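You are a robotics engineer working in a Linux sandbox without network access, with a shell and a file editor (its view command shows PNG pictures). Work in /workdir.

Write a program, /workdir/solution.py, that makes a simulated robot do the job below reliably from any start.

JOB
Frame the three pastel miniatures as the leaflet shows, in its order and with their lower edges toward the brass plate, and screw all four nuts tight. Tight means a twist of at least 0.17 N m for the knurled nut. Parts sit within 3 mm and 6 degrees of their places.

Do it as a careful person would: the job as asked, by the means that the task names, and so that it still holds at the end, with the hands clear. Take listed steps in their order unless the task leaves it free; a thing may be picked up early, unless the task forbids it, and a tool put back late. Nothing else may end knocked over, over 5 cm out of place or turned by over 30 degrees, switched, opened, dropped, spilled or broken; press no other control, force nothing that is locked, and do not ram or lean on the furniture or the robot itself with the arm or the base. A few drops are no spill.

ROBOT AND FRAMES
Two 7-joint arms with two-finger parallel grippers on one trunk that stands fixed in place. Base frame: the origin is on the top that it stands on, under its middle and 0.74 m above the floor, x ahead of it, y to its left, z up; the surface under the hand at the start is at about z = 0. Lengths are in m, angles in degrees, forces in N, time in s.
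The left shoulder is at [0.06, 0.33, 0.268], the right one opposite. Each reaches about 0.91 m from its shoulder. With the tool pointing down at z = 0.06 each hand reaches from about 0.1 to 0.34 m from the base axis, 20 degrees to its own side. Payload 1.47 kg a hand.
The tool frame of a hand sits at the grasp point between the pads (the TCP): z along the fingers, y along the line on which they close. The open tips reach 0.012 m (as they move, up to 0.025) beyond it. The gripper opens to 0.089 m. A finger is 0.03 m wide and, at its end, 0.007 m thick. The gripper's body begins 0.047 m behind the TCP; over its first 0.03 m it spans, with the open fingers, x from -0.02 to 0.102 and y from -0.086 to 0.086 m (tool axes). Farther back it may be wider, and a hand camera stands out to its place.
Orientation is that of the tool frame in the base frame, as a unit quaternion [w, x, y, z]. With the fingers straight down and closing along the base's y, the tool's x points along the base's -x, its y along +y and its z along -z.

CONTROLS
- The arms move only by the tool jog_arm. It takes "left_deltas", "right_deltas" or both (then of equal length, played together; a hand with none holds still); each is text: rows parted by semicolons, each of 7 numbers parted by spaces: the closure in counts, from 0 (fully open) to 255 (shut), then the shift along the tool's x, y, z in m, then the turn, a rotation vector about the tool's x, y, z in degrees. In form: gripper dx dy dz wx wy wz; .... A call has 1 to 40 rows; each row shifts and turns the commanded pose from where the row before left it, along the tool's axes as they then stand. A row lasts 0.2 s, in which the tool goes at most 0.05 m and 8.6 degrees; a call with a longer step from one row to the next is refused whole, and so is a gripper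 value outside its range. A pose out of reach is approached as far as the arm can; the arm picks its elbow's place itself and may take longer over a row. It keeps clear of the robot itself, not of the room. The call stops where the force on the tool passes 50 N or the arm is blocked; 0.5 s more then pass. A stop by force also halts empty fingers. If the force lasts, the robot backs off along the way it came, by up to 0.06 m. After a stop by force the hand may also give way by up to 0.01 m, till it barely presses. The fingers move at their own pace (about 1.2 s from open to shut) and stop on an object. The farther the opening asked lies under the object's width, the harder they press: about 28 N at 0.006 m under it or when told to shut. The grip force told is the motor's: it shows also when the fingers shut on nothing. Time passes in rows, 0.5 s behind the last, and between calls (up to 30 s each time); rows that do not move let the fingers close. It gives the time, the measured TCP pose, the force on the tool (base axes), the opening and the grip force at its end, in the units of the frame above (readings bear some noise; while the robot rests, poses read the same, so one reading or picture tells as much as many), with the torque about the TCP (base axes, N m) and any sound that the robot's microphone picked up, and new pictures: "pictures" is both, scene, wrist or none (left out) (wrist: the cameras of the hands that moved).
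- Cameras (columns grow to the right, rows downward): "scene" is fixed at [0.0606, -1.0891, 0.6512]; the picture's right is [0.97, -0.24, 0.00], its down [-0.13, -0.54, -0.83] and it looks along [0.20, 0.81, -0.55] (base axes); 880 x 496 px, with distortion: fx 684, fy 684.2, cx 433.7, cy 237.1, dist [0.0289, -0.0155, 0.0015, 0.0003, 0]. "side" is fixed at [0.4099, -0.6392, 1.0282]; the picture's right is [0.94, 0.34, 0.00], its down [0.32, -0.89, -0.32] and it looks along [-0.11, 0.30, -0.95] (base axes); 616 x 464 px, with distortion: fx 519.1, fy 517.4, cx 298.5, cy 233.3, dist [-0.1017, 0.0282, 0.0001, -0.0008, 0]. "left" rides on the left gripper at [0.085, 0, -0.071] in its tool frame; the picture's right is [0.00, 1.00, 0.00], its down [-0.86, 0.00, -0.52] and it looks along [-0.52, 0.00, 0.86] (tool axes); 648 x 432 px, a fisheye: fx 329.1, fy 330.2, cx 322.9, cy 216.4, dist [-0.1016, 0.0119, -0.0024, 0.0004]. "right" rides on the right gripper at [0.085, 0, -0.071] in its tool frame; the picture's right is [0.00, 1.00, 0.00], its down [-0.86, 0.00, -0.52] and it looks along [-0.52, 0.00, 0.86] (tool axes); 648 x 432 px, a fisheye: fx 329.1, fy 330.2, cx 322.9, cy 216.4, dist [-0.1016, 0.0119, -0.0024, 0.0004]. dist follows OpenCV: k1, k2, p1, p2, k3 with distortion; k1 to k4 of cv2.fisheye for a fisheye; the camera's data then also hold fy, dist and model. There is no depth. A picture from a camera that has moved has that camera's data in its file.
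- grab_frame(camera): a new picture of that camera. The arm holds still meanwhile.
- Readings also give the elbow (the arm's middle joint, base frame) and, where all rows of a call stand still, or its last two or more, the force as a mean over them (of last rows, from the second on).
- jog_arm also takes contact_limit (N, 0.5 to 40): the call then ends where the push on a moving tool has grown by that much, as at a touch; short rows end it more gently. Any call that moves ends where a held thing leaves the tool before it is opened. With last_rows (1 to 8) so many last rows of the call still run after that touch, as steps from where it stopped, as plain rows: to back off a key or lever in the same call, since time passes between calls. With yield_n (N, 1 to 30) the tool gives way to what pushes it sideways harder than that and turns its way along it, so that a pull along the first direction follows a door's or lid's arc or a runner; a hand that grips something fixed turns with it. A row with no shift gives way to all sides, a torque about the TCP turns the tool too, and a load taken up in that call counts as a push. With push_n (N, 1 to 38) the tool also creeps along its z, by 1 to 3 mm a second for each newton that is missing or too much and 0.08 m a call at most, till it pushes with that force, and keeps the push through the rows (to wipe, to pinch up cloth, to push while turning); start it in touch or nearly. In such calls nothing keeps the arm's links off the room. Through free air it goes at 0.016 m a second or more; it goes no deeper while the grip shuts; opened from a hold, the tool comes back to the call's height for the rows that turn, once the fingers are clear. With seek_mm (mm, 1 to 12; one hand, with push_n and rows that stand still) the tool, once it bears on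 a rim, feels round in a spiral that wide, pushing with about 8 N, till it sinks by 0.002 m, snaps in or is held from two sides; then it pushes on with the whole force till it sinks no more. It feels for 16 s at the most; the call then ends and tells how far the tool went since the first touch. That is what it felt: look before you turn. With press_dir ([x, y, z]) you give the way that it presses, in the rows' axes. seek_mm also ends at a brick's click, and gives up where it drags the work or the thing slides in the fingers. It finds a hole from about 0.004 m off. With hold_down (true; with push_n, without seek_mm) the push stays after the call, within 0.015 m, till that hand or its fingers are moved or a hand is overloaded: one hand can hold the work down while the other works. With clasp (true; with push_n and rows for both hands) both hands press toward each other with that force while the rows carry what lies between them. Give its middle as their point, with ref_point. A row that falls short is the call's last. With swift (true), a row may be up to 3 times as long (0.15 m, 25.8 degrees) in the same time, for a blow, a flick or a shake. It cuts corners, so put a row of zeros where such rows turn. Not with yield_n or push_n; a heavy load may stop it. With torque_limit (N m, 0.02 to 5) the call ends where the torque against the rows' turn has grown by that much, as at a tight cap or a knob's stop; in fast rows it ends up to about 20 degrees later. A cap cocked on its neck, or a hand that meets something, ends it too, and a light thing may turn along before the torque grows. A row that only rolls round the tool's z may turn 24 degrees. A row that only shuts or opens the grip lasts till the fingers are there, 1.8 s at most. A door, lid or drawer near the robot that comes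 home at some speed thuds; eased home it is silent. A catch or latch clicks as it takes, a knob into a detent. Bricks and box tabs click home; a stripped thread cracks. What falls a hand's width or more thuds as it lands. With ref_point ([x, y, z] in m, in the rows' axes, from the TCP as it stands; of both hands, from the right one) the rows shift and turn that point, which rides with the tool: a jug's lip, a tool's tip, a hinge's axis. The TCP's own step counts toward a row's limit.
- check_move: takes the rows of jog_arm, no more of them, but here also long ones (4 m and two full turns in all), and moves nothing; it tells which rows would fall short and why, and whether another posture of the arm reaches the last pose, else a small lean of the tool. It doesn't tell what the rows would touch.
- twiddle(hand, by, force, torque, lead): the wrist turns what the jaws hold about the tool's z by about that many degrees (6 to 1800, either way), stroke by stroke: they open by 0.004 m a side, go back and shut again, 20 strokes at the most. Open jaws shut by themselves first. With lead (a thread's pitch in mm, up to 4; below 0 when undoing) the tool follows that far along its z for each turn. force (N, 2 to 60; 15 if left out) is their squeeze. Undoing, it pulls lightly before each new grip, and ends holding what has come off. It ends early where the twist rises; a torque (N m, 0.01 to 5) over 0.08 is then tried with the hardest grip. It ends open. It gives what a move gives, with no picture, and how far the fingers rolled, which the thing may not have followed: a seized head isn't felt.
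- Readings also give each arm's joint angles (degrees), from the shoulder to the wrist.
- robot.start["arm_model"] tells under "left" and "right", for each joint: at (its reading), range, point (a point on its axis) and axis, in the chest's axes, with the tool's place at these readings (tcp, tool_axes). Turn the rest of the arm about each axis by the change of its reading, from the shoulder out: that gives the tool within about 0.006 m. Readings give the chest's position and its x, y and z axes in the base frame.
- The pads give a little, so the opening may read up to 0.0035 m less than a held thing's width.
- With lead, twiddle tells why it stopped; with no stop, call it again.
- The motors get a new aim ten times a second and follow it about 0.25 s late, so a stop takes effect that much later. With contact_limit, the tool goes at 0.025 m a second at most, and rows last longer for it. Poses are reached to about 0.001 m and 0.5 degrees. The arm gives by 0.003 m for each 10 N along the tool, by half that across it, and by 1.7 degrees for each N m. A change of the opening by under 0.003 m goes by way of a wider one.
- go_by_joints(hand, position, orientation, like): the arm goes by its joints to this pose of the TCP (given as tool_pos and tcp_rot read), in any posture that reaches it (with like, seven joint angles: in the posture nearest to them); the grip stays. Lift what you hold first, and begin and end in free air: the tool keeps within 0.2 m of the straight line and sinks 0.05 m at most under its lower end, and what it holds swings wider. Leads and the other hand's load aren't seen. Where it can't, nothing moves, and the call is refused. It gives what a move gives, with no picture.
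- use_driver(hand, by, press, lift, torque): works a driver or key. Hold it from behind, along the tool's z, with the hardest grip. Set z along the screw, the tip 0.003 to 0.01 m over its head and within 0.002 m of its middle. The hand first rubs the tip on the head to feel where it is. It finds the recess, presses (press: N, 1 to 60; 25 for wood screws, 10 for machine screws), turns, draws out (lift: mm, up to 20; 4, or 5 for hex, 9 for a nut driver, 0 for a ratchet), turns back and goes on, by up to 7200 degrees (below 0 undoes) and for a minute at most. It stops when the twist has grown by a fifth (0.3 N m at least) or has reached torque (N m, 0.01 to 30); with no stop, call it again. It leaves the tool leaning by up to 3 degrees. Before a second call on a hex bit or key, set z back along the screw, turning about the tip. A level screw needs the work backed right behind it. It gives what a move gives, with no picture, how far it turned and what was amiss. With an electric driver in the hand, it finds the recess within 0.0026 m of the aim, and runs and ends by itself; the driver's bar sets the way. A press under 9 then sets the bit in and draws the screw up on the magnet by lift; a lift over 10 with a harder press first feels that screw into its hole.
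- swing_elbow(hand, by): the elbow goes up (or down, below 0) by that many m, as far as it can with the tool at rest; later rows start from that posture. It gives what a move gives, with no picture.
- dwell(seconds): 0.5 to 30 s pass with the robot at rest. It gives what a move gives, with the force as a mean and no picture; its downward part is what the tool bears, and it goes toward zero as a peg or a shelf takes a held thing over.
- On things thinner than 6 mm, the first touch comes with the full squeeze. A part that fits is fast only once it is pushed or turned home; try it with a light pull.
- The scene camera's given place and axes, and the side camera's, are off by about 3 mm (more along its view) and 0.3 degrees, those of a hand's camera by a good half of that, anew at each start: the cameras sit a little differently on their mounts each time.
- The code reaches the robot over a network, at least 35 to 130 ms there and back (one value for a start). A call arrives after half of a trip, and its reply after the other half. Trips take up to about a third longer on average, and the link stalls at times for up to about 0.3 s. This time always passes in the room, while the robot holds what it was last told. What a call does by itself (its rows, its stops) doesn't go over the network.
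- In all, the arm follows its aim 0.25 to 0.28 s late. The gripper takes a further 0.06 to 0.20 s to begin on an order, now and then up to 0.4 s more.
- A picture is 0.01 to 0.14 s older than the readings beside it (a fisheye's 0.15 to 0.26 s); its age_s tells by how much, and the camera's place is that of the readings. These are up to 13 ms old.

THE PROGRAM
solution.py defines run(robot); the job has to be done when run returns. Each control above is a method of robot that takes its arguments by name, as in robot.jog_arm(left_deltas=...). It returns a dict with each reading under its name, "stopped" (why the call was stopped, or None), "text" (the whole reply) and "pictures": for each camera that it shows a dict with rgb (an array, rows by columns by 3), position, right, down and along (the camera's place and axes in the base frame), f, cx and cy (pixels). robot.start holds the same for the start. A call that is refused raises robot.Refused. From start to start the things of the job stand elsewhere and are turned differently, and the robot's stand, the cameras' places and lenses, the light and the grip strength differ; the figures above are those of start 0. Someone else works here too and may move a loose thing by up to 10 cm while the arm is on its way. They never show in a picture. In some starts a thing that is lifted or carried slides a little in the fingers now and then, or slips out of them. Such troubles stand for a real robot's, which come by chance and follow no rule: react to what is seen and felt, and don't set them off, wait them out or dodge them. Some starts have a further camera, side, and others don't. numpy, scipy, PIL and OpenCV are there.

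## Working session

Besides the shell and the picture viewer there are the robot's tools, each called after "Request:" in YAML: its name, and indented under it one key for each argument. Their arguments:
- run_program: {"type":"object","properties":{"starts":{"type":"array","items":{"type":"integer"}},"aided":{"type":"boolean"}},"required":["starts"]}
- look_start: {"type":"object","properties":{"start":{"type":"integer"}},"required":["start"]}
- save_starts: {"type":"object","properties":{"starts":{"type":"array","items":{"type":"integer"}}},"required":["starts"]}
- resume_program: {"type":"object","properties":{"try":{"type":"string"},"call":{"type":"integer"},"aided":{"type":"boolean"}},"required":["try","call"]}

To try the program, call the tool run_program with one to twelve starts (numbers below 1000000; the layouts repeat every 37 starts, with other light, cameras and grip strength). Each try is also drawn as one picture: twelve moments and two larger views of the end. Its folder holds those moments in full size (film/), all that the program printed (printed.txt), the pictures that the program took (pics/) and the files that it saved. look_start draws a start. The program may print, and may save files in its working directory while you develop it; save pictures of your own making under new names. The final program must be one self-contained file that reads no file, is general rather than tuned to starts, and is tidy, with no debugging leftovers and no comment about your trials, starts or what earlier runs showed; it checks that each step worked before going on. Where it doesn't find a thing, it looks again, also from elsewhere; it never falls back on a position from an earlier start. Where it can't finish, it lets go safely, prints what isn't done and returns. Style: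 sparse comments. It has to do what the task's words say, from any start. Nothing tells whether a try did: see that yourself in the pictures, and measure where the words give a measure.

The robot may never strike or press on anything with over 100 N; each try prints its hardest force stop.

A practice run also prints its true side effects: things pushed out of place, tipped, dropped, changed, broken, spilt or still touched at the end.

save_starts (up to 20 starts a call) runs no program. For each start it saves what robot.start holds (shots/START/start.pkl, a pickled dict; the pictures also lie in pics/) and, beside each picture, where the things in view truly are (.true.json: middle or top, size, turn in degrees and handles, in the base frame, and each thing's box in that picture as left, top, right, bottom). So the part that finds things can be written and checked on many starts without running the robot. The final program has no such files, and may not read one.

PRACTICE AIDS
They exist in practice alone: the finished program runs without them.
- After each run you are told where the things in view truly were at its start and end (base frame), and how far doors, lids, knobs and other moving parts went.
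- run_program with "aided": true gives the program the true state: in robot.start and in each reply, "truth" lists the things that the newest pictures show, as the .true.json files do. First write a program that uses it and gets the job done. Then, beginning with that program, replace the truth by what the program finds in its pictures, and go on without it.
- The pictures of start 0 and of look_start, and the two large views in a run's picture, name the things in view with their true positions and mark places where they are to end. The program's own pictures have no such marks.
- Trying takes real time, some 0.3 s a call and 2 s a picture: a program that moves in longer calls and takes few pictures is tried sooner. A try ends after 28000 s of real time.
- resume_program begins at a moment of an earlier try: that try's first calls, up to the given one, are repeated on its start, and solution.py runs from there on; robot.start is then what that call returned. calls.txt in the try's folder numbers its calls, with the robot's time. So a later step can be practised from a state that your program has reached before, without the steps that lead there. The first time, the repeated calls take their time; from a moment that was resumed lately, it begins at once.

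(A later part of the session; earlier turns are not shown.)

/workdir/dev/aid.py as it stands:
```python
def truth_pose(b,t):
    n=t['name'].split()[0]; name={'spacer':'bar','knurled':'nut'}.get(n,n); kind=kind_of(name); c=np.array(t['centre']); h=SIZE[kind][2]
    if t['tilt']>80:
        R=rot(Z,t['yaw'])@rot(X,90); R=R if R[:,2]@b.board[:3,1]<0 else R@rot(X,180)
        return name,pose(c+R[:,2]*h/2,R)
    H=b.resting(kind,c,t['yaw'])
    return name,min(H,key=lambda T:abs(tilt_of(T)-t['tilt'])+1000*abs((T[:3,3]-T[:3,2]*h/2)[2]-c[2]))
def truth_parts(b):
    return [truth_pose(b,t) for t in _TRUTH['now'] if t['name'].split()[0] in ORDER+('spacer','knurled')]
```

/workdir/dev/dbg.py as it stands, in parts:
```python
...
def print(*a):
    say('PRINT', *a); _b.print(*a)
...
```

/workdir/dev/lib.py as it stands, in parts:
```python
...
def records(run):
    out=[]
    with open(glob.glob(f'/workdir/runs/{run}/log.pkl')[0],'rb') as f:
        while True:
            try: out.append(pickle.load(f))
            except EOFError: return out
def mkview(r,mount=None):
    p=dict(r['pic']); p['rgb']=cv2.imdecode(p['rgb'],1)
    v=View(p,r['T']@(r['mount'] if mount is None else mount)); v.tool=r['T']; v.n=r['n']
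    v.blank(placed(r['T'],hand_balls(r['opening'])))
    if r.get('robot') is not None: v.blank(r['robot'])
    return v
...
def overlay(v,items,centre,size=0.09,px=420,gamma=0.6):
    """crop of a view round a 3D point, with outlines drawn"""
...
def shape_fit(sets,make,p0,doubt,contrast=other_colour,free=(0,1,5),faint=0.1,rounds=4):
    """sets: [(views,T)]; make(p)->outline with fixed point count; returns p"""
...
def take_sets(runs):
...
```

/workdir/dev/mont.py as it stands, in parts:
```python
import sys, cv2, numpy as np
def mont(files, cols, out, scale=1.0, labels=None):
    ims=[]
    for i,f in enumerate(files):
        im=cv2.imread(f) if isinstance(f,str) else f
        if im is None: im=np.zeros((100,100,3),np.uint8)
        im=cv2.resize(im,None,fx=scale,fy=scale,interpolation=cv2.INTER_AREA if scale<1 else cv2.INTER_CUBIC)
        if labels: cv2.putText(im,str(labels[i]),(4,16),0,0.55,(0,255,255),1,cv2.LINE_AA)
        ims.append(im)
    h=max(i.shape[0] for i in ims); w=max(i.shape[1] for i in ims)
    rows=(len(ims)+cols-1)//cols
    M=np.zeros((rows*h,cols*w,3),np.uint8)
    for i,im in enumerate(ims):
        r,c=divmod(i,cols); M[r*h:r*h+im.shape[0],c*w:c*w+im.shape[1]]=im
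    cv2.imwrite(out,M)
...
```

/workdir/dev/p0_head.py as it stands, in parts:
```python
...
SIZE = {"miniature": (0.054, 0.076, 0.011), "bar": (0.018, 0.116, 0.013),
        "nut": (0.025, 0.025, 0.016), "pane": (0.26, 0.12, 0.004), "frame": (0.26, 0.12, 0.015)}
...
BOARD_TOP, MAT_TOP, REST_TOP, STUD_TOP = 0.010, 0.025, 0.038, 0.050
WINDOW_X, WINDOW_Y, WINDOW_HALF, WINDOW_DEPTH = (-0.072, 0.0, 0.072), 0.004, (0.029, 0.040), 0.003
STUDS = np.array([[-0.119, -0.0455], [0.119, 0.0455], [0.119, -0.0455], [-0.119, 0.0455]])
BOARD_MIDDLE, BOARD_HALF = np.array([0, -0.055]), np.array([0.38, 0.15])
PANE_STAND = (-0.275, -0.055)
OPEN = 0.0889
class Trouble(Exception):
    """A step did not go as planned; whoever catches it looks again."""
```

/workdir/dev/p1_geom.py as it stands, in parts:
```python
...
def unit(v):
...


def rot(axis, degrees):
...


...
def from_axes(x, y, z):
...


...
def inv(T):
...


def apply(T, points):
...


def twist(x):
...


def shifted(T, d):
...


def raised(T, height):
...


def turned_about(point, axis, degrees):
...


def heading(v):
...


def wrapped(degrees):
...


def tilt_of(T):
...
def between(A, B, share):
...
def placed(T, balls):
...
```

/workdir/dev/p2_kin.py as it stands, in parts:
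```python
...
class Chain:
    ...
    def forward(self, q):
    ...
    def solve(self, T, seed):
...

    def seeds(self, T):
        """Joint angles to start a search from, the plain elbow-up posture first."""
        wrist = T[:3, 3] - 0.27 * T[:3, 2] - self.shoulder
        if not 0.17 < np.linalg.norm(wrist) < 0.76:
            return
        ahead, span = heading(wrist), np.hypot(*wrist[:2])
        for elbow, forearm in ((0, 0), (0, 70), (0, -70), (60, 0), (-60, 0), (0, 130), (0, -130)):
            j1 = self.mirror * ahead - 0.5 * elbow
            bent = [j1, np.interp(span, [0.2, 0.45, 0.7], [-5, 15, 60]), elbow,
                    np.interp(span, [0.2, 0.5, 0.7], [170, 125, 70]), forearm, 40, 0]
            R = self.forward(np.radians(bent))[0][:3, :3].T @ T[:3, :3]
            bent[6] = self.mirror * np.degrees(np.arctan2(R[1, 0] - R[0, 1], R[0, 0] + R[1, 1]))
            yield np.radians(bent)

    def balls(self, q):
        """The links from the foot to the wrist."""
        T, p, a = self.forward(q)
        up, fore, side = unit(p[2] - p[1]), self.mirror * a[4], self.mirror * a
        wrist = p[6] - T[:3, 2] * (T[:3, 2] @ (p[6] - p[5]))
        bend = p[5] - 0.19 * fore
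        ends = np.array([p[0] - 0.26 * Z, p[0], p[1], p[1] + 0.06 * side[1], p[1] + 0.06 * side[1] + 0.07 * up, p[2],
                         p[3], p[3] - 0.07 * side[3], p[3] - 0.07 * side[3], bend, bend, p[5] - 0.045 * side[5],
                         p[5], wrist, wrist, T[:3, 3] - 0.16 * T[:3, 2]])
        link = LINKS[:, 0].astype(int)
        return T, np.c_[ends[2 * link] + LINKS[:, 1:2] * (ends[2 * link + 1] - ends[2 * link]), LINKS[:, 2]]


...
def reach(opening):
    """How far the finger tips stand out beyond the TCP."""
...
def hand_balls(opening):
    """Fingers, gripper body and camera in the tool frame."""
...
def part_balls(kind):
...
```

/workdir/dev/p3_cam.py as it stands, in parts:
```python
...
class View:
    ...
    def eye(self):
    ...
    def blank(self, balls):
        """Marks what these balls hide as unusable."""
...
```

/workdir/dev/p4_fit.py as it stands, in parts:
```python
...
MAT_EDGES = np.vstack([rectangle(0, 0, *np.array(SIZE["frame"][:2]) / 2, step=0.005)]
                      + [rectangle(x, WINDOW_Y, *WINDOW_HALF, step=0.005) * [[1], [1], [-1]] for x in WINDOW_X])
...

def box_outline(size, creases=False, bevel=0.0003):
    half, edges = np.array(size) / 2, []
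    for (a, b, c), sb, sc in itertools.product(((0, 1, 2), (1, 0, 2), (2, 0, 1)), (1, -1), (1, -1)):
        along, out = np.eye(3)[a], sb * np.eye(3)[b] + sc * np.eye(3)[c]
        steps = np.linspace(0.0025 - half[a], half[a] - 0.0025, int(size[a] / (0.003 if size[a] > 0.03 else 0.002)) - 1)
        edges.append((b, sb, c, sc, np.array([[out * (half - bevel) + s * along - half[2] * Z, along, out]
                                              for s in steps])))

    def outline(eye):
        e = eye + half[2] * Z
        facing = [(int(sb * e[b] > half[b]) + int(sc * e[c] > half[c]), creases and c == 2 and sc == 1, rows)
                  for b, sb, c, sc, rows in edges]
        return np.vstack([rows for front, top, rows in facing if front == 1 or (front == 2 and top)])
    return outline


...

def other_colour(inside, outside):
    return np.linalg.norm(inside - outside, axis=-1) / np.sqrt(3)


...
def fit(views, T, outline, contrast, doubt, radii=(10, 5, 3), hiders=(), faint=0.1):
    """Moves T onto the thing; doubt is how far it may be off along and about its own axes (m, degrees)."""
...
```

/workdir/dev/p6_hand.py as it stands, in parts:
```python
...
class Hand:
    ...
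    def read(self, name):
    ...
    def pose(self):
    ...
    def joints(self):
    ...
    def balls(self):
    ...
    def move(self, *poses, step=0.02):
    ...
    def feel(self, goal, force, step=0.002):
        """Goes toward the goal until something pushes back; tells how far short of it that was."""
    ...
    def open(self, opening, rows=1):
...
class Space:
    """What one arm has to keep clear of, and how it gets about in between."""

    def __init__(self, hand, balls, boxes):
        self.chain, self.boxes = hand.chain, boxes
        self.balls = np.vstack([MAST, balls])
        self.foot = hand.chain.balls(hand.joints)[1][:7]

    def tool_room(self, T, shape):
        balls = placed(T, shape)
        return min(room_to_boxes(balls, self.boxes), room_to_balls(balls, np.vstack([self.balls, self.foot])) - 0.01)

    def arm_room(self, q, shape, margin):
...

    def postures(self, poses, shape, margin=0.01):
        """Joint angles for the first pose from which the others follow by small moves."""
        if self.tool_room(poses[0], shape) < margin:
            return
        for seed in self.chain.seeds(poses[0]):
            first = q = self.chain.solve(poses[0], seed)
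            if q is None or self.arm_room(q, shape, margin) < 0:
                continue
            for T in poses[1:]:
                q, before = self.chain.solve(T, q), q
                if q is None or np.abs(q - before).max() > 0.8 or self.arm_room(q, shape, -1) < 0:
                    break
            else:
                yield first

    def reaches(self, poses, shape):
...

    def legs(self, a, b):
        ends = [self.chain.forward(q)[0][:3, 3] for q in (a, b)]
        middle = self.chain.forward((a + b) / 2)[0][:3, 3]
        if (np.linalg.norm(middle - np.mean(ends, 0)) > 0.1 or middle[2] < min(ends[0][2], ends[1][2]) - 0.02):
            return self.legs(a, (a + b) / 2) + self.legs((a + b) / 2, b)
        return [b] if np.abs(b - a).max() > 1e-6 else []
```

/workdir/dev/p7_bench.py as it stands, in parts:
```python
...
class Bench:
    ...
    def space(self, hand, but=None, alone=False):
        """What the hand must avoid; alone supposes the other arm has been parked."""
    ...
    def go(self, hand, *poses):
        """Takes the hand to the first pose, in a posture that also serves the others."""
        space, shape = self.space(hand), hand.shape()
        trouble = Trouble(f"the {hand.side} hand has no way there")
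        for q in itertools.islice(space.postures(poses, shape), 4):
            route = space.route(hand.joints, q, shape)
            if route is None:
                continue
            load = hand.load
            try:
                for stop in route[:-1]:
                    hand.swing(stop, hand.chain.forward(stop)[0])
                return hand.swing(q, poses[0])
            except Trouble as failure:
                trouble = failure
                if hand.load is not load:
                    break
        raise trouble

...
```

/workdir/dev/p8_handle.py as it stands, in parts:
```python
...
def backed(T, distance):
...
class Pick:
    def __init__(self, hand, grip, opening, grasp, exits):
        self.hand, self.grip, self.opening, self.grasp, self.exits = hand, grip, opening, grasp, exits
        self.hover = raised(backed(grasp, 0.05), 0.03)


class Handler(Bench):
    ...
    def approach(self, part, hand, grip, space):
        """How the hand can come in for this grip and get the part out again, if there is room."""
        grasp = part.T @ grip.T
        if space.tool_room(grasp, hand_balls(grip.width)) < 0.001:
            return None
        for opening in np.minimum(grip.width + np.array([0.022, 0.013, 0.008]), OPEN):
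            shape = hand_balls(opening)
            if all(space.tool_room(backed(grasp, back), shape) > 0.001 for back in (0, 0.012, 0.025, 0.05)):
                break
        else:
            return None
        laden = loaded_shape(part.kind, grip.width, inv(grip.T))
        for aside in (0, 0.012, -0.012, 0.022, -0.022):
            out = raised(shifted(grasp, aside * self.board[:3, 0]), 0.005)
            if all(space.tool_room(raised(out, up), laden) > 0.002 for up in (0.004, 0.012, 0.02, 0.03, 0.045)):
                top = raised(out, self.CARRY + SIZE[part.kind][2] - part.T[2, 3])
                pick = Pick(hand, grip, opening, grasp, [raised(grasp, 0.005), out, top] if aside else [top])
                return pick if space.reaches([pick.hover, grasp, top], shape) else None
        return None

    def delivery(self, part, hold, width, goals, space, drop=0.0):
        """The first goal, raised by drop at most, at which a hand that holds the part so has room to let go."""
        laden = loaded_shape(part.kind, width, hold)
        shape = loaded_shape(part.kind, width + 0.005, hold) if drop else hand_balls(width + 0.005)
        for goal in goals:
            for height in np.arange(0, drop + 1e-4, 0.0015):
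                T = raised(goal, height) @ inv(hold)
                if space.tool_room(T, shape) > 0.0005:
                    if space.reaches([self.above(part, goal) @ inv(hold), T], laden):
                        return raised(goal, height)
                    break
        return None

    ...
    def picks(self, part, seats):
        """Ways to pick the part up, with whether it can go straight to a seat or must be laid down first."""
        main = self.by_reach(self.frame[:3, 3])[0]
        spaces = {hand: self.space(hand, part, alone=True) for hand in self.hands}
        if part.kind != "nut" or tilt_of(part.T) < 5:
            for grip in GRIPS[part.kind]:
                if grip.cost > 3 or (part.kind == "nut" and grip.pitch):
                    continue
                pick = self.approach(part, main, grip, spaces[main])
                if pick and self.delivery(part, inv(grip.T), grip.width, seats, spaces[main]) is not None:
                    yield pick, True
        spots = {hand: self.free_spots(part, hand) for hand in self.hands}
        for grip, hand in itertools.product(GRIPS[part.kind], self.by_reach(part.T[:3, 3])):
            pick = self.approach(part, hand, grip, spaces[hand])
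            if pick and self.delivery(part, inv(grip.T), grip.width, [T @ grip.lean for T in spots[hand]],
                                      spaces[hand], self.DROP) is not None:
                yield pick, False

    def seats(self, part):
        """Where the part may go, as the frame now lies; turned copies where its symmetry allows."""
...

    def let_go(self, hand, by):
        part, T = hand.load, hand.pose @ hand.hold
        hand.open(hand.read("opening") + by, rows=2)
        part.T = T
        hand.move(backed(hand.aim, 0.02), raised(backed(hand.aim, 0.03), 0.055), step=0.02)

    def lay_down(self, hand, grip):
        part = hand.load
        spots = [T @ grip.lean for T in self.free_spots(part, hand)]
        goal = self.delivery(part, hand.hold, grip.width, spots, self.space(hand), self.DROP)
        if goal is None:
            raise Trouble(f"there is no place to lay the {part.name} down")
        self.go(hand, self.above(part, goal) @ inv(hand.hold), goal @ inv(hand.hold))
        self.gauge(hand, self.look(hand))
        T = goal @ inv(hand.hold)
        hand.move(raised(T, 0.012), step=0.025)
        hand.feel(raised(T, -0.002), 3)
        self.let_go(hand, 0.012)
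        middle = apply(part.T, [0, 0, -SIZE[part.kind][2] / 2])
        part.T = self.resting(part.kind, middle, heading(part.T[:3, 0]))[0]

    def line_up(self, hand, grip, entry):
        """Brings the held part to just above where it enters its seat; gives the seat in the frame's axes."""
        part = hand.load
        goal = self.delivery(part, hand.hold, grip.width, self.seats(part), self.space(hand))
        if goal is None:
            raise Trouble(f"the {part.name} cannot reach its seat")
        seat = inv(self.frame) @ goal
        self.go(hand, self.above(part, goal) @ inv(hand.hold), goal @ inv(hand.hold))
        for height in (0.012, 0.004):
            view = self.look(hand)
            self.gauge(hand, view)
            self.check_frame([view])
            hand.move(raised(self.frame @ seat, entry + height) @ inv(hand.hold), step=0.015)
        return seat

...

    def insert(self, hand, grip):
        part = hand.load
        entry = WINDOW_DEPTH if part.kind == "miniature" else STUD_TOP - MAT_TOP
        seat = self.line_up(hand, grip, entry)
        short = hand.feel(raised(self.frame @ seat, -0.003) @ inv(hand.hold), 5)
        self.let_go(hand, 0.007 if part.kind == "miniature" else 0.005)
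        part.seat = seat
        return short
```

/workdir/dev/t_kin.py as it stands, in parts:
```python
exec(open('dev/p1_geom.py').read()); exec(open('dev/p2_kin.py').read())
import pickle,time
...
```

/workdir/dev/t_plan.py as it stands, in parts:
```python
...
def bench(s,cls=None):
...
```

View /workdir/v/a.png

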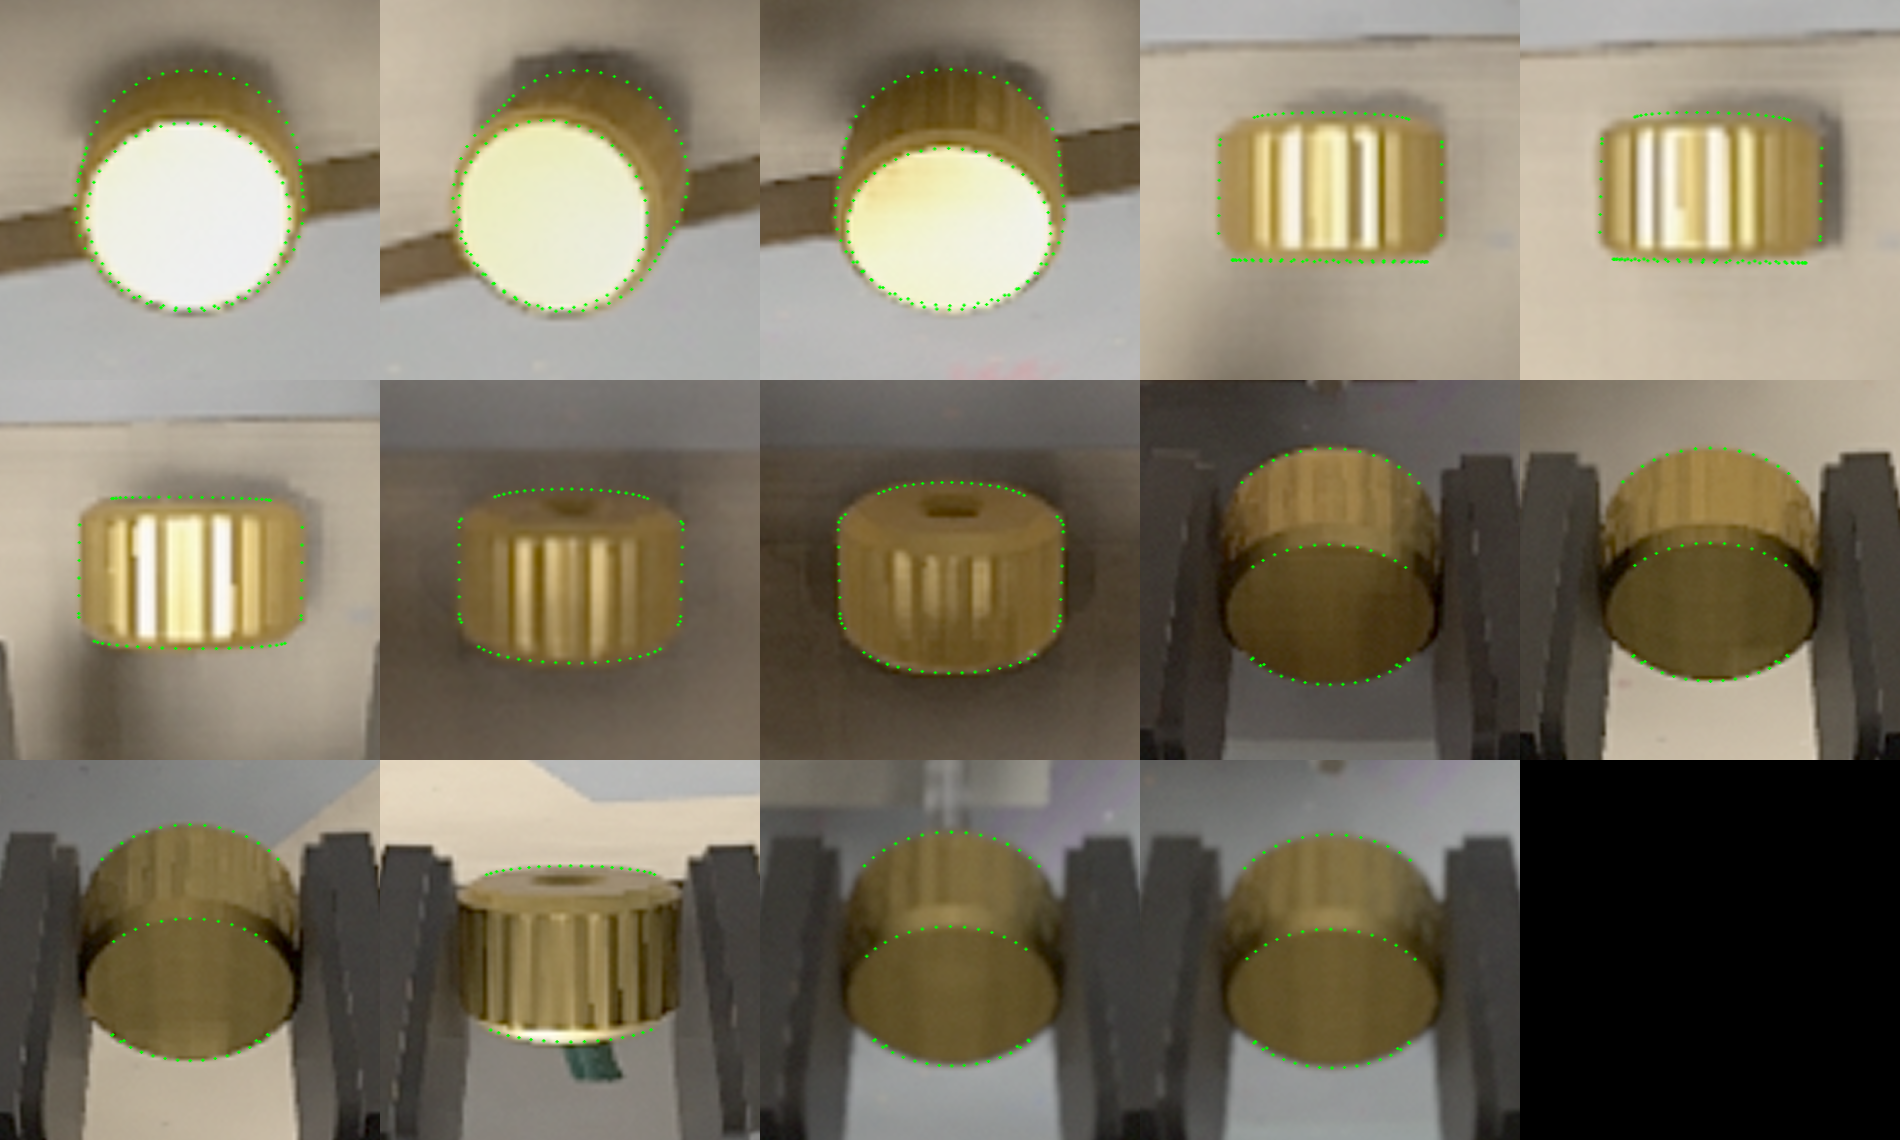

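```bash
cd /workdir && cat > /tmp/t1.py <<'E'
exec(open('/workdir/dev/lib.py').read())
np.set_printoptions(precision=2)
S=take_sets(('009_start11','009_start27','009_start4'))
def ring(x,y,z,r,n=20):
    turn = np.linspace(0, 2 * np.pi, n, endpoint=False)
    out, along = np.c_[np.cos(turn), np.sin(turn), 0 * turn], np.c_[-np.sin(turn), np.cos(turn), 0 * turn]
    return np.stack([[x,y,z]+r*out,along,out],1)
base=box_outline(SIZE['bar'],True,0.0)
def barm(p):
    def o(eye):
        e=base(eye).copy(); out=e[:,2]; top=out[:,2]>0
        e[:,0,0]+=out[:,0]*p[0]; e[:,0,1]+=out[:,1]*p[1]; e[:,0,2]+=top*p[2]
        return np.vstack([e,ring(0,p[3],p[2],p[4]),ring(0,-p[3],p[2],p[4])])
    return o
sets=[(s[3],s[4]) for s in S if s[2]=='bar' and tilt_of(s[4])<1]
p,s2=shape_fit(sets,barm,[0,0,0,0.0455,0.005],[0.003,0.003,0,0,0,3],rounds=6)
ims=[overlay(V[2],[(T,barm(p),(0,255,0))],apply(T,[0,0.045*np.sign(apply(inv(T),V[2].eye)[1]),0]),0.04,380) for V,T in s2]
def studm(p):
    def o(eye):
        rows=[MAT_EDGES]
        for sx,sy in np.sign(STUDS):
            c=np.array([sx*p[0],sy*p[1],0]); e=eye-c
            if np.hypot(*e[:2])<0.03: continue
            for side in (1,-1):
                n=rot(Z,heading(e)+side*np.degrees(np.arccos(0.003/np.hypot(*e[:2]))))@X
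                rows.append(np.array([[c+p[2]*n+z*Z,Z,n] for z in np.linspace(0.004,0.021,10)]))
            rr=ring(c[0],c[1],p[3],p[4],24); rows.append(rr[rr[:,2]@unit(e*[1,1,0])<-0.3])
        return np.vstack(rows)
    return o
sets=[]
for run in ('009_start11','009_start27','009_start4'):
    R=records(run)
    for i in list(range(0,11))+[17,19,23,25]:
        if 'calib' in R[i]['tag'] or run!='009_start4':
            later=[x for x in R[i:] if x['side']==R[i]['side'] and 'calib' not in x['tag']][0]
            v=mkview(R[i],later['mount'])
            if R[i]['load']: v.blank(placed(R[i]['T']@R[i]['hold'],part_balls('miniature')))
            sets.append(([v],later['frame']))
p,s2=shape_fit(sets,studm,[0.119,0.0455,0.003,0.025,0.002],[0.003,0.003,0.001,0.3,0.3,3],free=(0,1,2,3,4,5),rounds=5)
for V,T in s2[2:40:6]:
    k=min(STUDS,key=lambda s:np.linalg.norm(apply(T,[*s,0])-V[0].eye)); ims.append(overlay(V[0],[(T,studm(p),(0,255,0))],apply(T,[*k,0.012]),0.04,380))
mont(ims[:10],5,'/workdir/v/a.png')
E
python3 /tmp/t1.py
```

```text
4 rms 0.334 [-0.08 -0.15  0.34 45.33  4.91]
4 rms 0.315 [-0.13 -0.24  0.54 45.23  4.86]
4 rms 0.305 [-0.17 -0.3   0.67 45.17  4.84]
4 rms 0.299 [-0.19 -0.34  0.73 45.14  4.83]
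4 rms 0.296 [-0.21 -0.36  0.77 45.13  4.83]
4 rms 0.295 [-0.22 -0.37  0.78 45.12  4.83]
40 rms 0.267 [119.21  45.25   2.94  25.34   1.85]
40 rms 0.232 [119.29  45.17   2.91  25.45   1.79]
40 rms 0.224 [119.32  45.14   2.91  25.49   1.76]
40 rms 0.222 [119.33  45.13   2.9   25.51   1.75]
40 rms 0.222 [119.33  45.13   2.9   25.51   1.74]
```

View /workdir/v/a.png

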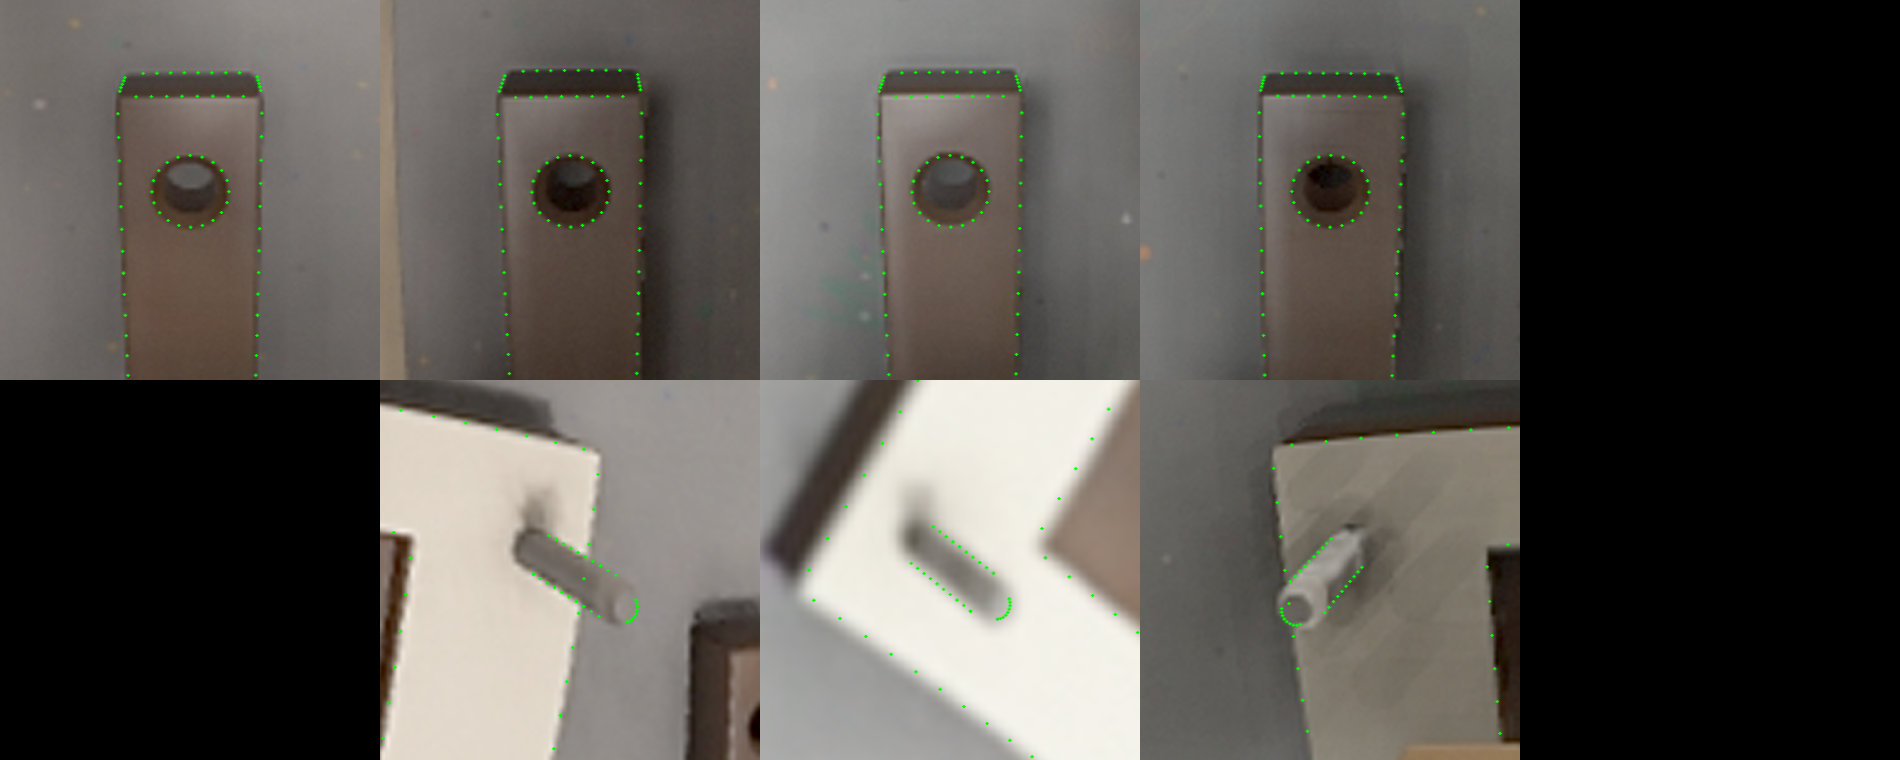

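```bash
cd /workdir && python3 - <<'E'
import re
def sub(f,a,b):
    s=open(f).read(); assert a in s,(f,a); open(f,'w').write(s.replace(a,b,1))
def cut(f,a,b,new):
    s=open(f).read(); i=s.index(a); j=s.index(b,i) if b else len(s); open(f,'w').write(s[:i]+new+s[j:])
sub('dev/p0_head.py','[[-0.119, -0.0455], [0.119, 0.0455], [0.119, -0.0455], [-0.119, 0.0455]]','[[-0.119, -0.045], [0.119, 0.045], [0.119, -0.045], [-0.119, 0.045]]')
cut('dev/p4_fit.py','def box_outline','def other_colour','''def circle(x, y, z, radius, n=20):
    turn = np.linspace(0, 2 * np.pi, n, endpoint=False)
    out = np.c_[np.cos(turn), np.sin(turn), 0 * turn]
    return np.stack([[x, y, z] + radius * out, np.cross(Z, out), out], 1)


def box_outline(size, marks=()):
    half, edges = np.array(size) / 2, []
    for (a, b, c), sb, sc in itertools.product(((0, 1, 2), (1, 0, 2), (2, 0, 1)), (1, -1), (1, -1)):
        along, out = np.eye(3)[a], sb * np.eye(3)[b] + sc * np.eye(3)[c]
        steps = np.linspace(0.0025 - half[a], half[a] - 0.0025, int(size[a] / (0.003 if size[a] > 0.03 else 0.002)) - 1)
        edges.append((b, sb, c, sc, np.array([[out * half + s * along - half[2] * Z, along, out] for s in steps])))

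    def outline(eye):
        e = eye + half[2] * Z
        facing = [(int(sb * e[b] > half[b]) + int(sc * e[c] > half[c]), c == 2 and sc == 1, rows)
                  for b, sb, c, sc, rows in edges]
        return np.vstack([rows for front, top, rows in facing if front == 1 or (front == 2 and top)] + list(marks))
    return outline


NUT_RIMS = [circle(0, 0, z, radius, 48) for radius, z in ((0.011, 0), (0.0125, -0.002), (0.0125, -0.014),
                                                          (0.0095, -0.016))]


def nut_outline(eye):
    r, out = SIZE["nut"][0] / 2, NUT_RIMS[0][:, 2]
    faces, rows = [Z, 4 * out + 3 * Z, out, 2 * out - 3 * Z, -Z], []
    for i, rim in enumerate(NUT_RIMS):
        before, after = (((eye - rim[:, 0]) * face).sum(1) > 0 for face in faces[i:i + 2])
        edges = np.stack([rim[:, 0], rim[:, 1], unit(faces[i]) + unit(faces[i + 1])], 1)
        rows.append(edges[(before != after) | (before & (i == 0))])
    if np.hypot(*eye[:2]) > 3 * r:
        for side in (1, -1):
            n = rot(Z, heading(eye) + side * np.degrees(np.arccos(r / np.hypot(*eye[:2])))) @ X
            rows.append([[r * n + z * Z, Z, n] for z in np.linspace(-0.003, -0.013, 6)])
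    return np.vstack(rows)


OUTLINES = {"miniature": box_outline(SIZE["miniature"]), "nut": nut_outline,
            "bar": box_outline(SIZE["bar"], [circle(0, y, 0, 0.0049) for y in STUDS[:2, 1]])}


def outline_at(T, outline):
    """The outline of a thing that stands at T."""
    def moved(eye):
        edges = outline(apply(inv(T), eye)) @ T[:3, :3].T
        edges[:, 0] += T[:3, 3]
        return edges
    return moved


''')
cut('dev/p2_kin.py','    def seeds(self, T)','    def balls(self, q)','''    def seeds(self, T, like=None):
        """Joint angles to start a search from: those like the given ones, then the plain elbow-up posture."""
        wrist = T[:3, 3] - 0.27 * T[:3, 2] - self.shoulder
        if not 0.17 < np.linalg.norm(wrist) < 0.76:
            return
        ahead, span = heading(wrist), np.hypot(*wrist[:2])
        postures = [[self.mirror * ahead - 0.5 * elbow, np.interp(span, [0.2, 0.45, 0.7], [-5, 15, 60]), elbow,
                     np.interp(span, [0.2, 0.5, 0.7], [170, 125, 70]), forearm, 40, 0]
                    for elbow, forearm in ((0, 0), (0, 70), (0, -70), (60, 0), (-60, 0), (0, 130), (0, -130))]
        if like is not None:
            now = self.forward(like)[0]
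            swung = self.mirror * wrapped(ahead - heading(now[:3, 3] - 0.27 * now[:3, 2] - self.shoulder))
            postures.append(np.r_[np.degrees(like[0]) + swung, np.degrees(like[1:6]), 0])
        for bent in postures:
            R = self.forward(np.radians(bent))[0][:3, :3].T @ T[:3, :3]
            bent[6] = self.mirror * np.degrees(np.arctan2(R[1, 0] - R[0, 1], R[0, 0] + R[1, 1]))
            yield np.radians(bent)

    def sway(self, a, b):
        """How far the tool tips, beyond what its two ends ask for, on the way between two postures."""
        ups = np.array([self.forward(a + (b - a) * s)[0][2, :3] for s in np.linspace(0, 1, 7)])
        angles = np.degrees(np.arccos(np.clip(ups @ ups[[0, -1]].T, -1, 1)))
        return (angles.sum(1).max() - angles[0, 1]) / 2

''')
sub('dev/p2_kin.py','those like the given ones, then the plain elbow-up posture.','the plain elbow-up posture first, one like the given one last.')
cut('dev/p6_hand.py','    def postures(self','    def legs(self','''    def postures(self, poses, shape, margin=0.01, coming=None):
        """Joint angles for the first pose from which the others follow by small moves.

        With coming, only those to which a load can be carried from there without tipping it."""
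        if self.tool_room(poses[0], shape) < margin:
            return
        for seed in self.chain.seeds(poses[0], coming):
            first = q = self.chain.solve(poses[0], seed)
            if q is None or self.arm_room(q, shape, margin) < 0:
                continue
            if coming is not None and self.chain.sway(coming, q) > self.SWAY:
                continue
            for T in poses[1:]:
                q, before = self.chain.solve(T, q), q
                if q is None or np.abs(q - before).max() > 0.8 or self.arm_room(q, shape, -1) < 0:
                    break
            else:
                yield first

    def posture(self, poses, shape, coming=None):
        return next(self.postures(poses, shape, coming=coming), None)

    def route(self, start, end, shape, laden):
        """Joint angles to go through, each leg a straight and nearly level run of the joints."""
        slack = min(0, self.arm_room(start, shape, 0.008) - 0.002)

        def clear(a, b):
            n = int(np.abs(b - a).max() / 0.05) + 2
            return all(self.arm_room(a + (b - a) * s, shape, 0.008) >= slack
                       for s in sorted(np.arange(1, n) / n, key=lambda s: abs(s - 0.5)))

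        def lifted(q, height):
            above = self.chain.solve(raised(self.chain.forward(q)[0], height), q)
            return q if above is None else above

        def detour(spread):
            middle = (start + end) / 2
            q = np.clip(middle + random.normal(0, spread, 7), self.chain.low, self.chain.high)
            if laden:
                q = self.chain.solve(pose(self.chain.forward(q)[0][:3, 3], self.chain.forward(middle)[0][:3, :3]), middle)
            return middle if q is None else q

        random = np.random.default_rng(0)
        ways = itertools.chain([[]], ([lifted(start, h), lifted(end, h)] for h in (0.04, 0.1, 0.18)),
                               ([lifted(start, 0.06), detour(0.2 + 0.005 * i), lifted(end, 0.06)] for i in range(120)))
        for way in ways:
            stops = [start, *way, end]
            if all(clear(a, b) for a, b in zip(stops, stops[1:])):
                return [q for a, b in zip(stops, stops[1:]) for q in self.legs(a, b)]
        return None

''')
sub('dev/p6_hand.py','''gets about in between."""
''','''gets about in between."""
    SWAY = 20
''')
sub('dev/p7_bench.py','''        for q in itertools.islice(space.postures(poses, shape), 4):
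            route = space.route(hand.joints, q, shape)''','''        for q in itertools.islice(space.postures(poses, shape, coming=hand.joints if hand.load else None), 4):
            route = space.route(hand.joints, q, shape, hand.load is not None)''')
f='dev/p8_handle.py'
sub(f,'''        self.hover = raised(backed(grasp, 0.05), 0.03)
''','''        self.hover, self.posture = raised(backed(grasp, 0.05), 0.03), None
''')
sub(f,'''                return pick if space.reaches([pick.hover, grasp, top], shape) else None
''','''                pick.posture = space.posture([pick.hover, grasp, top], shape)
                return None if pick.posture is None else pick
''')
sub(f,'def delivery(self, part, hold, width, goals, space, drop=0.0):','def delivery(self, part, hold, width, goals, space, coming, drop=0.0):')
sub(f,'if space.reaches([self.above(part, goal) @ inv(hold), T], laden):','if space.posture([self.above(part, goal) @ inv(hold), T], laden, coming) is not None:')
sub(f,'seats, spaces[main]) is not None','seats, spaces[main], pick.posture) is not None')
sub(f,'spaces[hand], self.DROP)','spaces[hand], pick.posture, self.DROP)')
sub(f,'spots, self.space(hand), self.DROP)','spots, self.space(hand), hand.joints, self.DROP)')
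sub(f,'self.seats(part), self.space(hand))','self.seats(part), self.space(hand), hand.joints)')
E
python3 dev/t_plan.py 2>&1 | tail -40
```

```text
0 1.3s [40, -120] sun:r1.7 nut:rS1.7
1 0.5s [120, -120] 
2 0.9s [40, -120] sun:r1.7
3 1.0s [120, -120] bir:l0.5x
4 1.1s [40, -120] moo:r0.8 [rest nut 31/34 0.7] nut:rS1.5
5 0.7s [-70, -120] bir:r1.3 bar:r1.7
6 0.6s [120, -120] [rest nut 33/36 0.9] nut:lS0.5
7 0.5s [120, -120] 
8 0.7s [40, -120] bir:r2.6
9 2.8s [40, -120] bar:lS2.8
10 1.8s [120, -120] [rest nut 35/40 0.1] nut:rS3.7
11 2.7s [120, -120] bir:l1.4x moo:l2.2x nut:lS6.3
12 2.5s [-70, -120] bar:r1.7 [rest nut 37/42 0.3] nut:rS3.7
13 0.7s [40, -120] moo:r0.5x
14 0.8s [120, -120] sun:r1.3 moo:r2.5
15 1.3s [40, -120] [rest nut 37/42 0.3] nut:lS2.5
16 1.1s [40, -120] nut:rS1.7
17 1.5s [120, -120] nut:rS1.8
18 0.9s [40, -120] nut:rS0.5
19 0.8s [120, -120] nut:lS1.7
20 1.2s [40, -120] sun:r2.5 moo:r0.5x [rest nut 31/34 0.7] nut:rS0.5
21 1.5s [40, -120] sun:r2.6
22 0.6s [40, -120] 
23 0.7s [-70, -120] nut:rS0.5
24 0.5s [120, -120] moo:l1.3
25 0.5s [40, -120] sun:r1.4 bir:r0.5x
26 4.6s [-70, -120] sun:r1.3x bar:r1.4 nut:rS1.7
27 2.4s [-70, -120] nut:rS0.5 nut:rS4.8
28 5.1s [-70, -120] bar:r1.4 bar:r1.4 nut:rS1.7
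29 2.2s [40, -120] moo:lS3.5
30 0.7s [40, -120] bir:r1.3
31 4.7s [-70, -120] bar:r1.4 nut:rS1.7
32 0.5s [120, -120] sun:l1.7
33 0.5s [120, -40] moo:l0.5x
34 1.2s [120, -120] moo:r1.8
35 0.6s [30, -120] 
36 1.9s [40, -120] sun:r1.7 nut:rS1.7
```

```bash
cd /workdir && python3 - <<'E'
def sub(f,a,b):
    s=open(f).read(); assert a in s,(f,a); open(f,'w').write(s.replace(a,b,1))
def cut(f,a,b,new):
    s=open(f).read(); i=s.index(a); j=s.index(b,i) if b else len(s); open(f,'w').write(s[:i]+new+s[j:])
f='dev/p8_handle.py'
sub(f,'''    def let_go(self, hand, by):''','''    def gauge(self, hand, view):
        """Measures how the part lies between the pads, where it may have slid and turned."""
        part, hold = hand.load, hand.hold
        pivot = pose(apply(hold, [0, 0, -SIZE[part.kind][2] / 2]))
        outline, best = outline_at(inv(pivot) @ hold, OUTLINES[part.kind]), (view.tool @ pivot, 0.0)
        for x, z, pitch in sorted(itertools.product((0, 0.006, -0.006, 0.012, -0.012), (0, 0.005), (0, 0.2, -0.2)),
                                  key=lambda slide: abs(slide[0]) + abs(slide[1]) + abs(slide[2]) / 30):
            start = view.tool @ pivot @ twist([x, 0, z, 0, pitch, 0])
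            best = max(best, fit([view], start, outline, other_colour, [0.004, 0.0005, 0.002, 0.5, 5, 0.5], (12, 6, 3)),
                       key=lambda found: found[1])
            if best[1] > 0.8:
                break
        if best[1] < 0.6:
            raise Trouble(f"the {part.name} cannot be made out in the fingers")
        hand.hold = inv(view.tool) @ best[0] @ inv(pivot) @ hold

    def let_go(self, hand, by):''')
cut(f,'    def insert(self',None,'''    def insert(self, hand, grip):
        part = hand.load
        entry = WINDOW_DEPTH if part.kind == "miniature" else STUD_TOP - MAT_TOP
        for _ in range(3):
            seat = self.line_up(hand, grip, entry)
            short = hand.feel(raised(self.frame @ seat, -0.003) @ inv(hand.hold), 8)
            if short < 0.0048:
                break
            hand.move(self.above(part, self.frame @ seat) @ inv(hand.hold), step=0.01)
        else:
            raise Trouble(f"the {part.name} does not go into its seat")
        hand.move(raised(hand.aim, 0.0005))
        self.let_go(hand, 0.007 if part.kind == "miniature" else 0.005)
        part.seat = seat
        return short
''')
open('dev/p9_job.py','w').write('''

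# ---------------------------------------------------------------- the pane

class EdgeGrip:
    """Holds the pane by its near edge, one finger under it, skewed so that the wrist keeps clear of the robot.

    The lower finger's deeper side crosses that edge at x, with its tip in by depth."""
    WIDE, SHUT = 0.056, SIZE["pane"][2]

    def __init__(self, skew, side, x, depth):
        self.skew, self.side, self.x, self.depth = skew, side, x, depth
        ahead = rot(Z, -skew) @ Y
        self.R = from_axes(np.cross(-side * Z, ahead), -side * Z, ahead)
        self.T = self.tool(np.eye(4), 0, self.SHUT, depth)

    @classmethod
    def planned(cls, skew):
        side, slant = 1 if skew >= 0 else -1, np.radians(skew)
        return cls(skew, side, -side * 0.015 / np.cos(slant), 0.021 + 0.015 * abs(np.tan(slant)))

    def as_held(self, hold):
        tool = inv(hold)
        tip = apply(tool, [-0.015, 0, reach(self.SHUT)])
        depth = (tip[1] + SIZE["pane"][1] / 2) / tool[1, 2]
        return EdgeGrip(90 - heading(tool[:3, 2]), self.side, tip[0] - depth * tool[0, 2], depth)

    def tool(self, pane, dip, opening, depth):
        edge = pose([self.x, -SIZE["pane"][1] / 2, -self.SHUT], rot(np.cross(Z, self.R[:, 2]), dip) @ self.R)
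        return pane @ edge @ pose([0.015, -self.side * opening / 2, depth - reach(opening)])

    def path(self, pane, hinge, keys):
        """Tool poses and openings through keys of the pane's tilt, the fingers' dip, opening and depth."""
        keys = np.array(keys, float)
        steps = [np.linspace(a, b, 2 + int(np.max(np.abs(b - a) / [1.5, 2, 0.004, 0.002])))[1:]
                 for a, b in zip(keys, keys[1:])]
        return [(self.tool(tipped(pane, hinge, tilt), dip, opening, depth), opening)
                for tilt, dip, opening, depth in np.vstack([keys[:1], *steps])]

    def lift(self, pane):
        return self.path(pane, 0.035, [(0, 26, self.WIDE, self.depth), (5, 17, self.WIDE, self.depth),
                                       (15, 0, self.WIDE, self.depth), (15, 0, 0.012, self.depth)])

    def lowering(self, seat):
        return self.path(seat, 0.058, [(TILT, 0, self.SHUT, self.depth), (TILT, 6, 0.016, self.depth),
                                       (TILT - 0.5, 14, 0.036, self.depth - 0.004), (8, 20, 0.052, 0.016),
                                       (0, 27, 0.052, 0.009)])


TILT = 12
PANE_SEAT = pose([0, 0, SIZE["bar"][2] + SIZE["pane"][2]])


def tipped(pane, hinge, tilt):
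    """The pane with its near edge raised about a line on its underside."""
    return pane @ turned_about([0, hinge, -SIZE["pane"][2]], X, -tilt)


def over_studs(seat, height):
    """The tipped pane with its far holes straight over their studs."""
    T, hole = tipped(seat, 0.058, TILT), [0, STUDS[1, 1], -SIZE["pane"][2] / 2]
    return shifted(T, (apply(seat, hole) - apply(T, hole)) * [1, 1, 0] + height * Z)


class Framer(Handler):
    def pane_plans(self, pane):
        """Hands and edge grips that can both take the pane and lay it on the studs, the roomiest first."""
        plans, seat = [], self.frame @ PANE_SEAT
        for hand, skew in itertools.product(self.hands, (35, 20, 0, -20, -35, 45, -45)):
            grip, space = EdgeGrip.planned(skew), self.space(hand, pane, alone=True)
            lift, down = grip.lift(pane.T), grip.lowering(seat)
            outside = grip.tool(pane.T, 26, grip.WIDE, -0.012)
            take = [raised(outside, 0.08), outside, lift[0][0], lift[-1][0], raised(lift[-1][0], 0.08)]
            put = [over_studs(seat, 0.07) @ grip.T, down[0][0], down[-1][0], backed(down[-1][0], 0.04)]
            first = space.posture(take, hand_balls(grip.WIDE))
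            if first is None:
                continue
            for q in space.postures(put, hand_balls(grip.SHUT), coming=space.follow(first, take)[-1]):
                room = min(space.ease(q, put), space.ease(first, take))
                plans.append((room, hand, grip, take, put, first, q))
        return sorted(plans, key=lambda plan: -plan[0])
''')
sub('dev/p6_hand.py','''            for T in poses[1:]:
                q, before = self.chain.solve(T, q), q
                if q is None or np.abs(q - before).max() > 0.8 or self.arm_room(q, shape, -1) < 0:
                    break
            else:
                yield first
''','''            run = self.follow(q, poses[1:])
            if run is not None and all(self.arm_room(later, shape, -1) >= 0 for later in run[1:]):
                yield q

    def follow(self, q, poses):
        """The joint angles at each pose, when the arm goes on from q by small moves."""
        run = [q]
        for T in poses:
            run.append(self.chain.solve(T, run[-1]))
            if run[-1] is None or np.abs(run[-1] - run[-2]).max() > 0.8:
                return None
        return run

    def ease(self, q, poses):
        """The least room on such a run, counting the joints' distance from their stops too."""
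        return min(min(self.arm_room(now, hand_balls(OPEN), -1), 0.2 * (now - self.chain.low).min(),
                       0.2 * (self.chain.high - now).min()) for now in self.follow(q, poses))
''')
sub('dev/p6_hand.py','first = q = self.chain.solve(poses[0], seed)','q = self.chain.solve(poses[0], seed)')
E
cat > /tmp/t1.py <<'E'
exec(open('/workdir/dev/t_plan.py').read().split("if __name__")[0])
for s in (0,7,35,4,1,33,5):
    b=bench(s,Framer); pane=b.parts[0]; pane.T=b.board@pose([*PANE_STAND,0.042],rot(Z,-90))
    for p in b.parts[1:]:
        if p.kind!='nut': p.T=b.seats(p)[0]; p.seat=inv(b.frame)@p.T
    t0=time.time(); P=b.pane_plans(pane); print(s,b.frame[:2,3],'%.1fs'%(time.time()-t0))
    seen=set()
    for room,hand,grip,take,put,q0,q in P:
        if grip.skew in seen: continue
        seen.add(grip.skew); sp=b.space(hand,pane,alone=True)
        print('   ',hand.side,grip.skew,'%.3f'%room,np.degrees(q0).round().astype(int),np.degrees(q).round().astype(int),'sway %.0f'%hand.chain.sway(q0,q),
          'lift %.1f'%(1000*min(sp.tool_room(T,hand_balls(w)) for T,w in grip.lift(pane.T))),'down %.1f'%(1000*min(sp.tool_room(T,hand_balls(w)) for T,w in grip.lowering(b.frame@PANE_SEAT))))
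g=EdgeGrip.planned(35); h=g.as_held(inv(g.T)); print(g.x,h.x,g.depth,h.depth,h.skew)
E
python3 /tmp/t1.py
```

```text
0 [ 0.428 -0.25 ] 0.8s
7 [ 0.428 -0.2  ] 0.9s
35 [ 0.428 -0.3  ] 0.9s
4 [ 0.328 -0.25 ] 0.8s
    left 35 0.012 [  1   0   7 145  53  83 121] [  36   42   53  126 -137   84   56] sway 10 lift 5.6 down 3.9
1 [0.428 0.15 ] 1.3s
    left -45 0.021 [-74   0   7 145  58  80 -57] [  28   27   43  136  -72  106 -114] sway 4 lift 1.0 down 3.5
    left -35 0.019 [-73   6   9 137  52  84 -58] [  21   21   50  145  -78  101 -114] sway 4 lift 5.6 down 3.9
    left -20 0.013 [-70  14  11 126  42  90 -59] [  66    4    4  158  -86   80 -112] sway 13 lift 11.0 down 3.9
33 [0.428 0.25 ] 1.0s
    left -35 0.024 [-85  21  16 118  44  88 -54] [ -16    9   78  163  -84   91 -111] sway 9 lift 5.6 down 3.9
    left -45 0.021 [-86  15  14 126  51  83 -54] [  50    9   11  155  -72   88 -114] sway 11 lift 1.0 down 3.5
5 [ 0.55  -0.228] 0.8s
-0.01831161883142184 -0.018311618831421843 0.03150311307314565 0.031503113073145655 34.99999999999999
```

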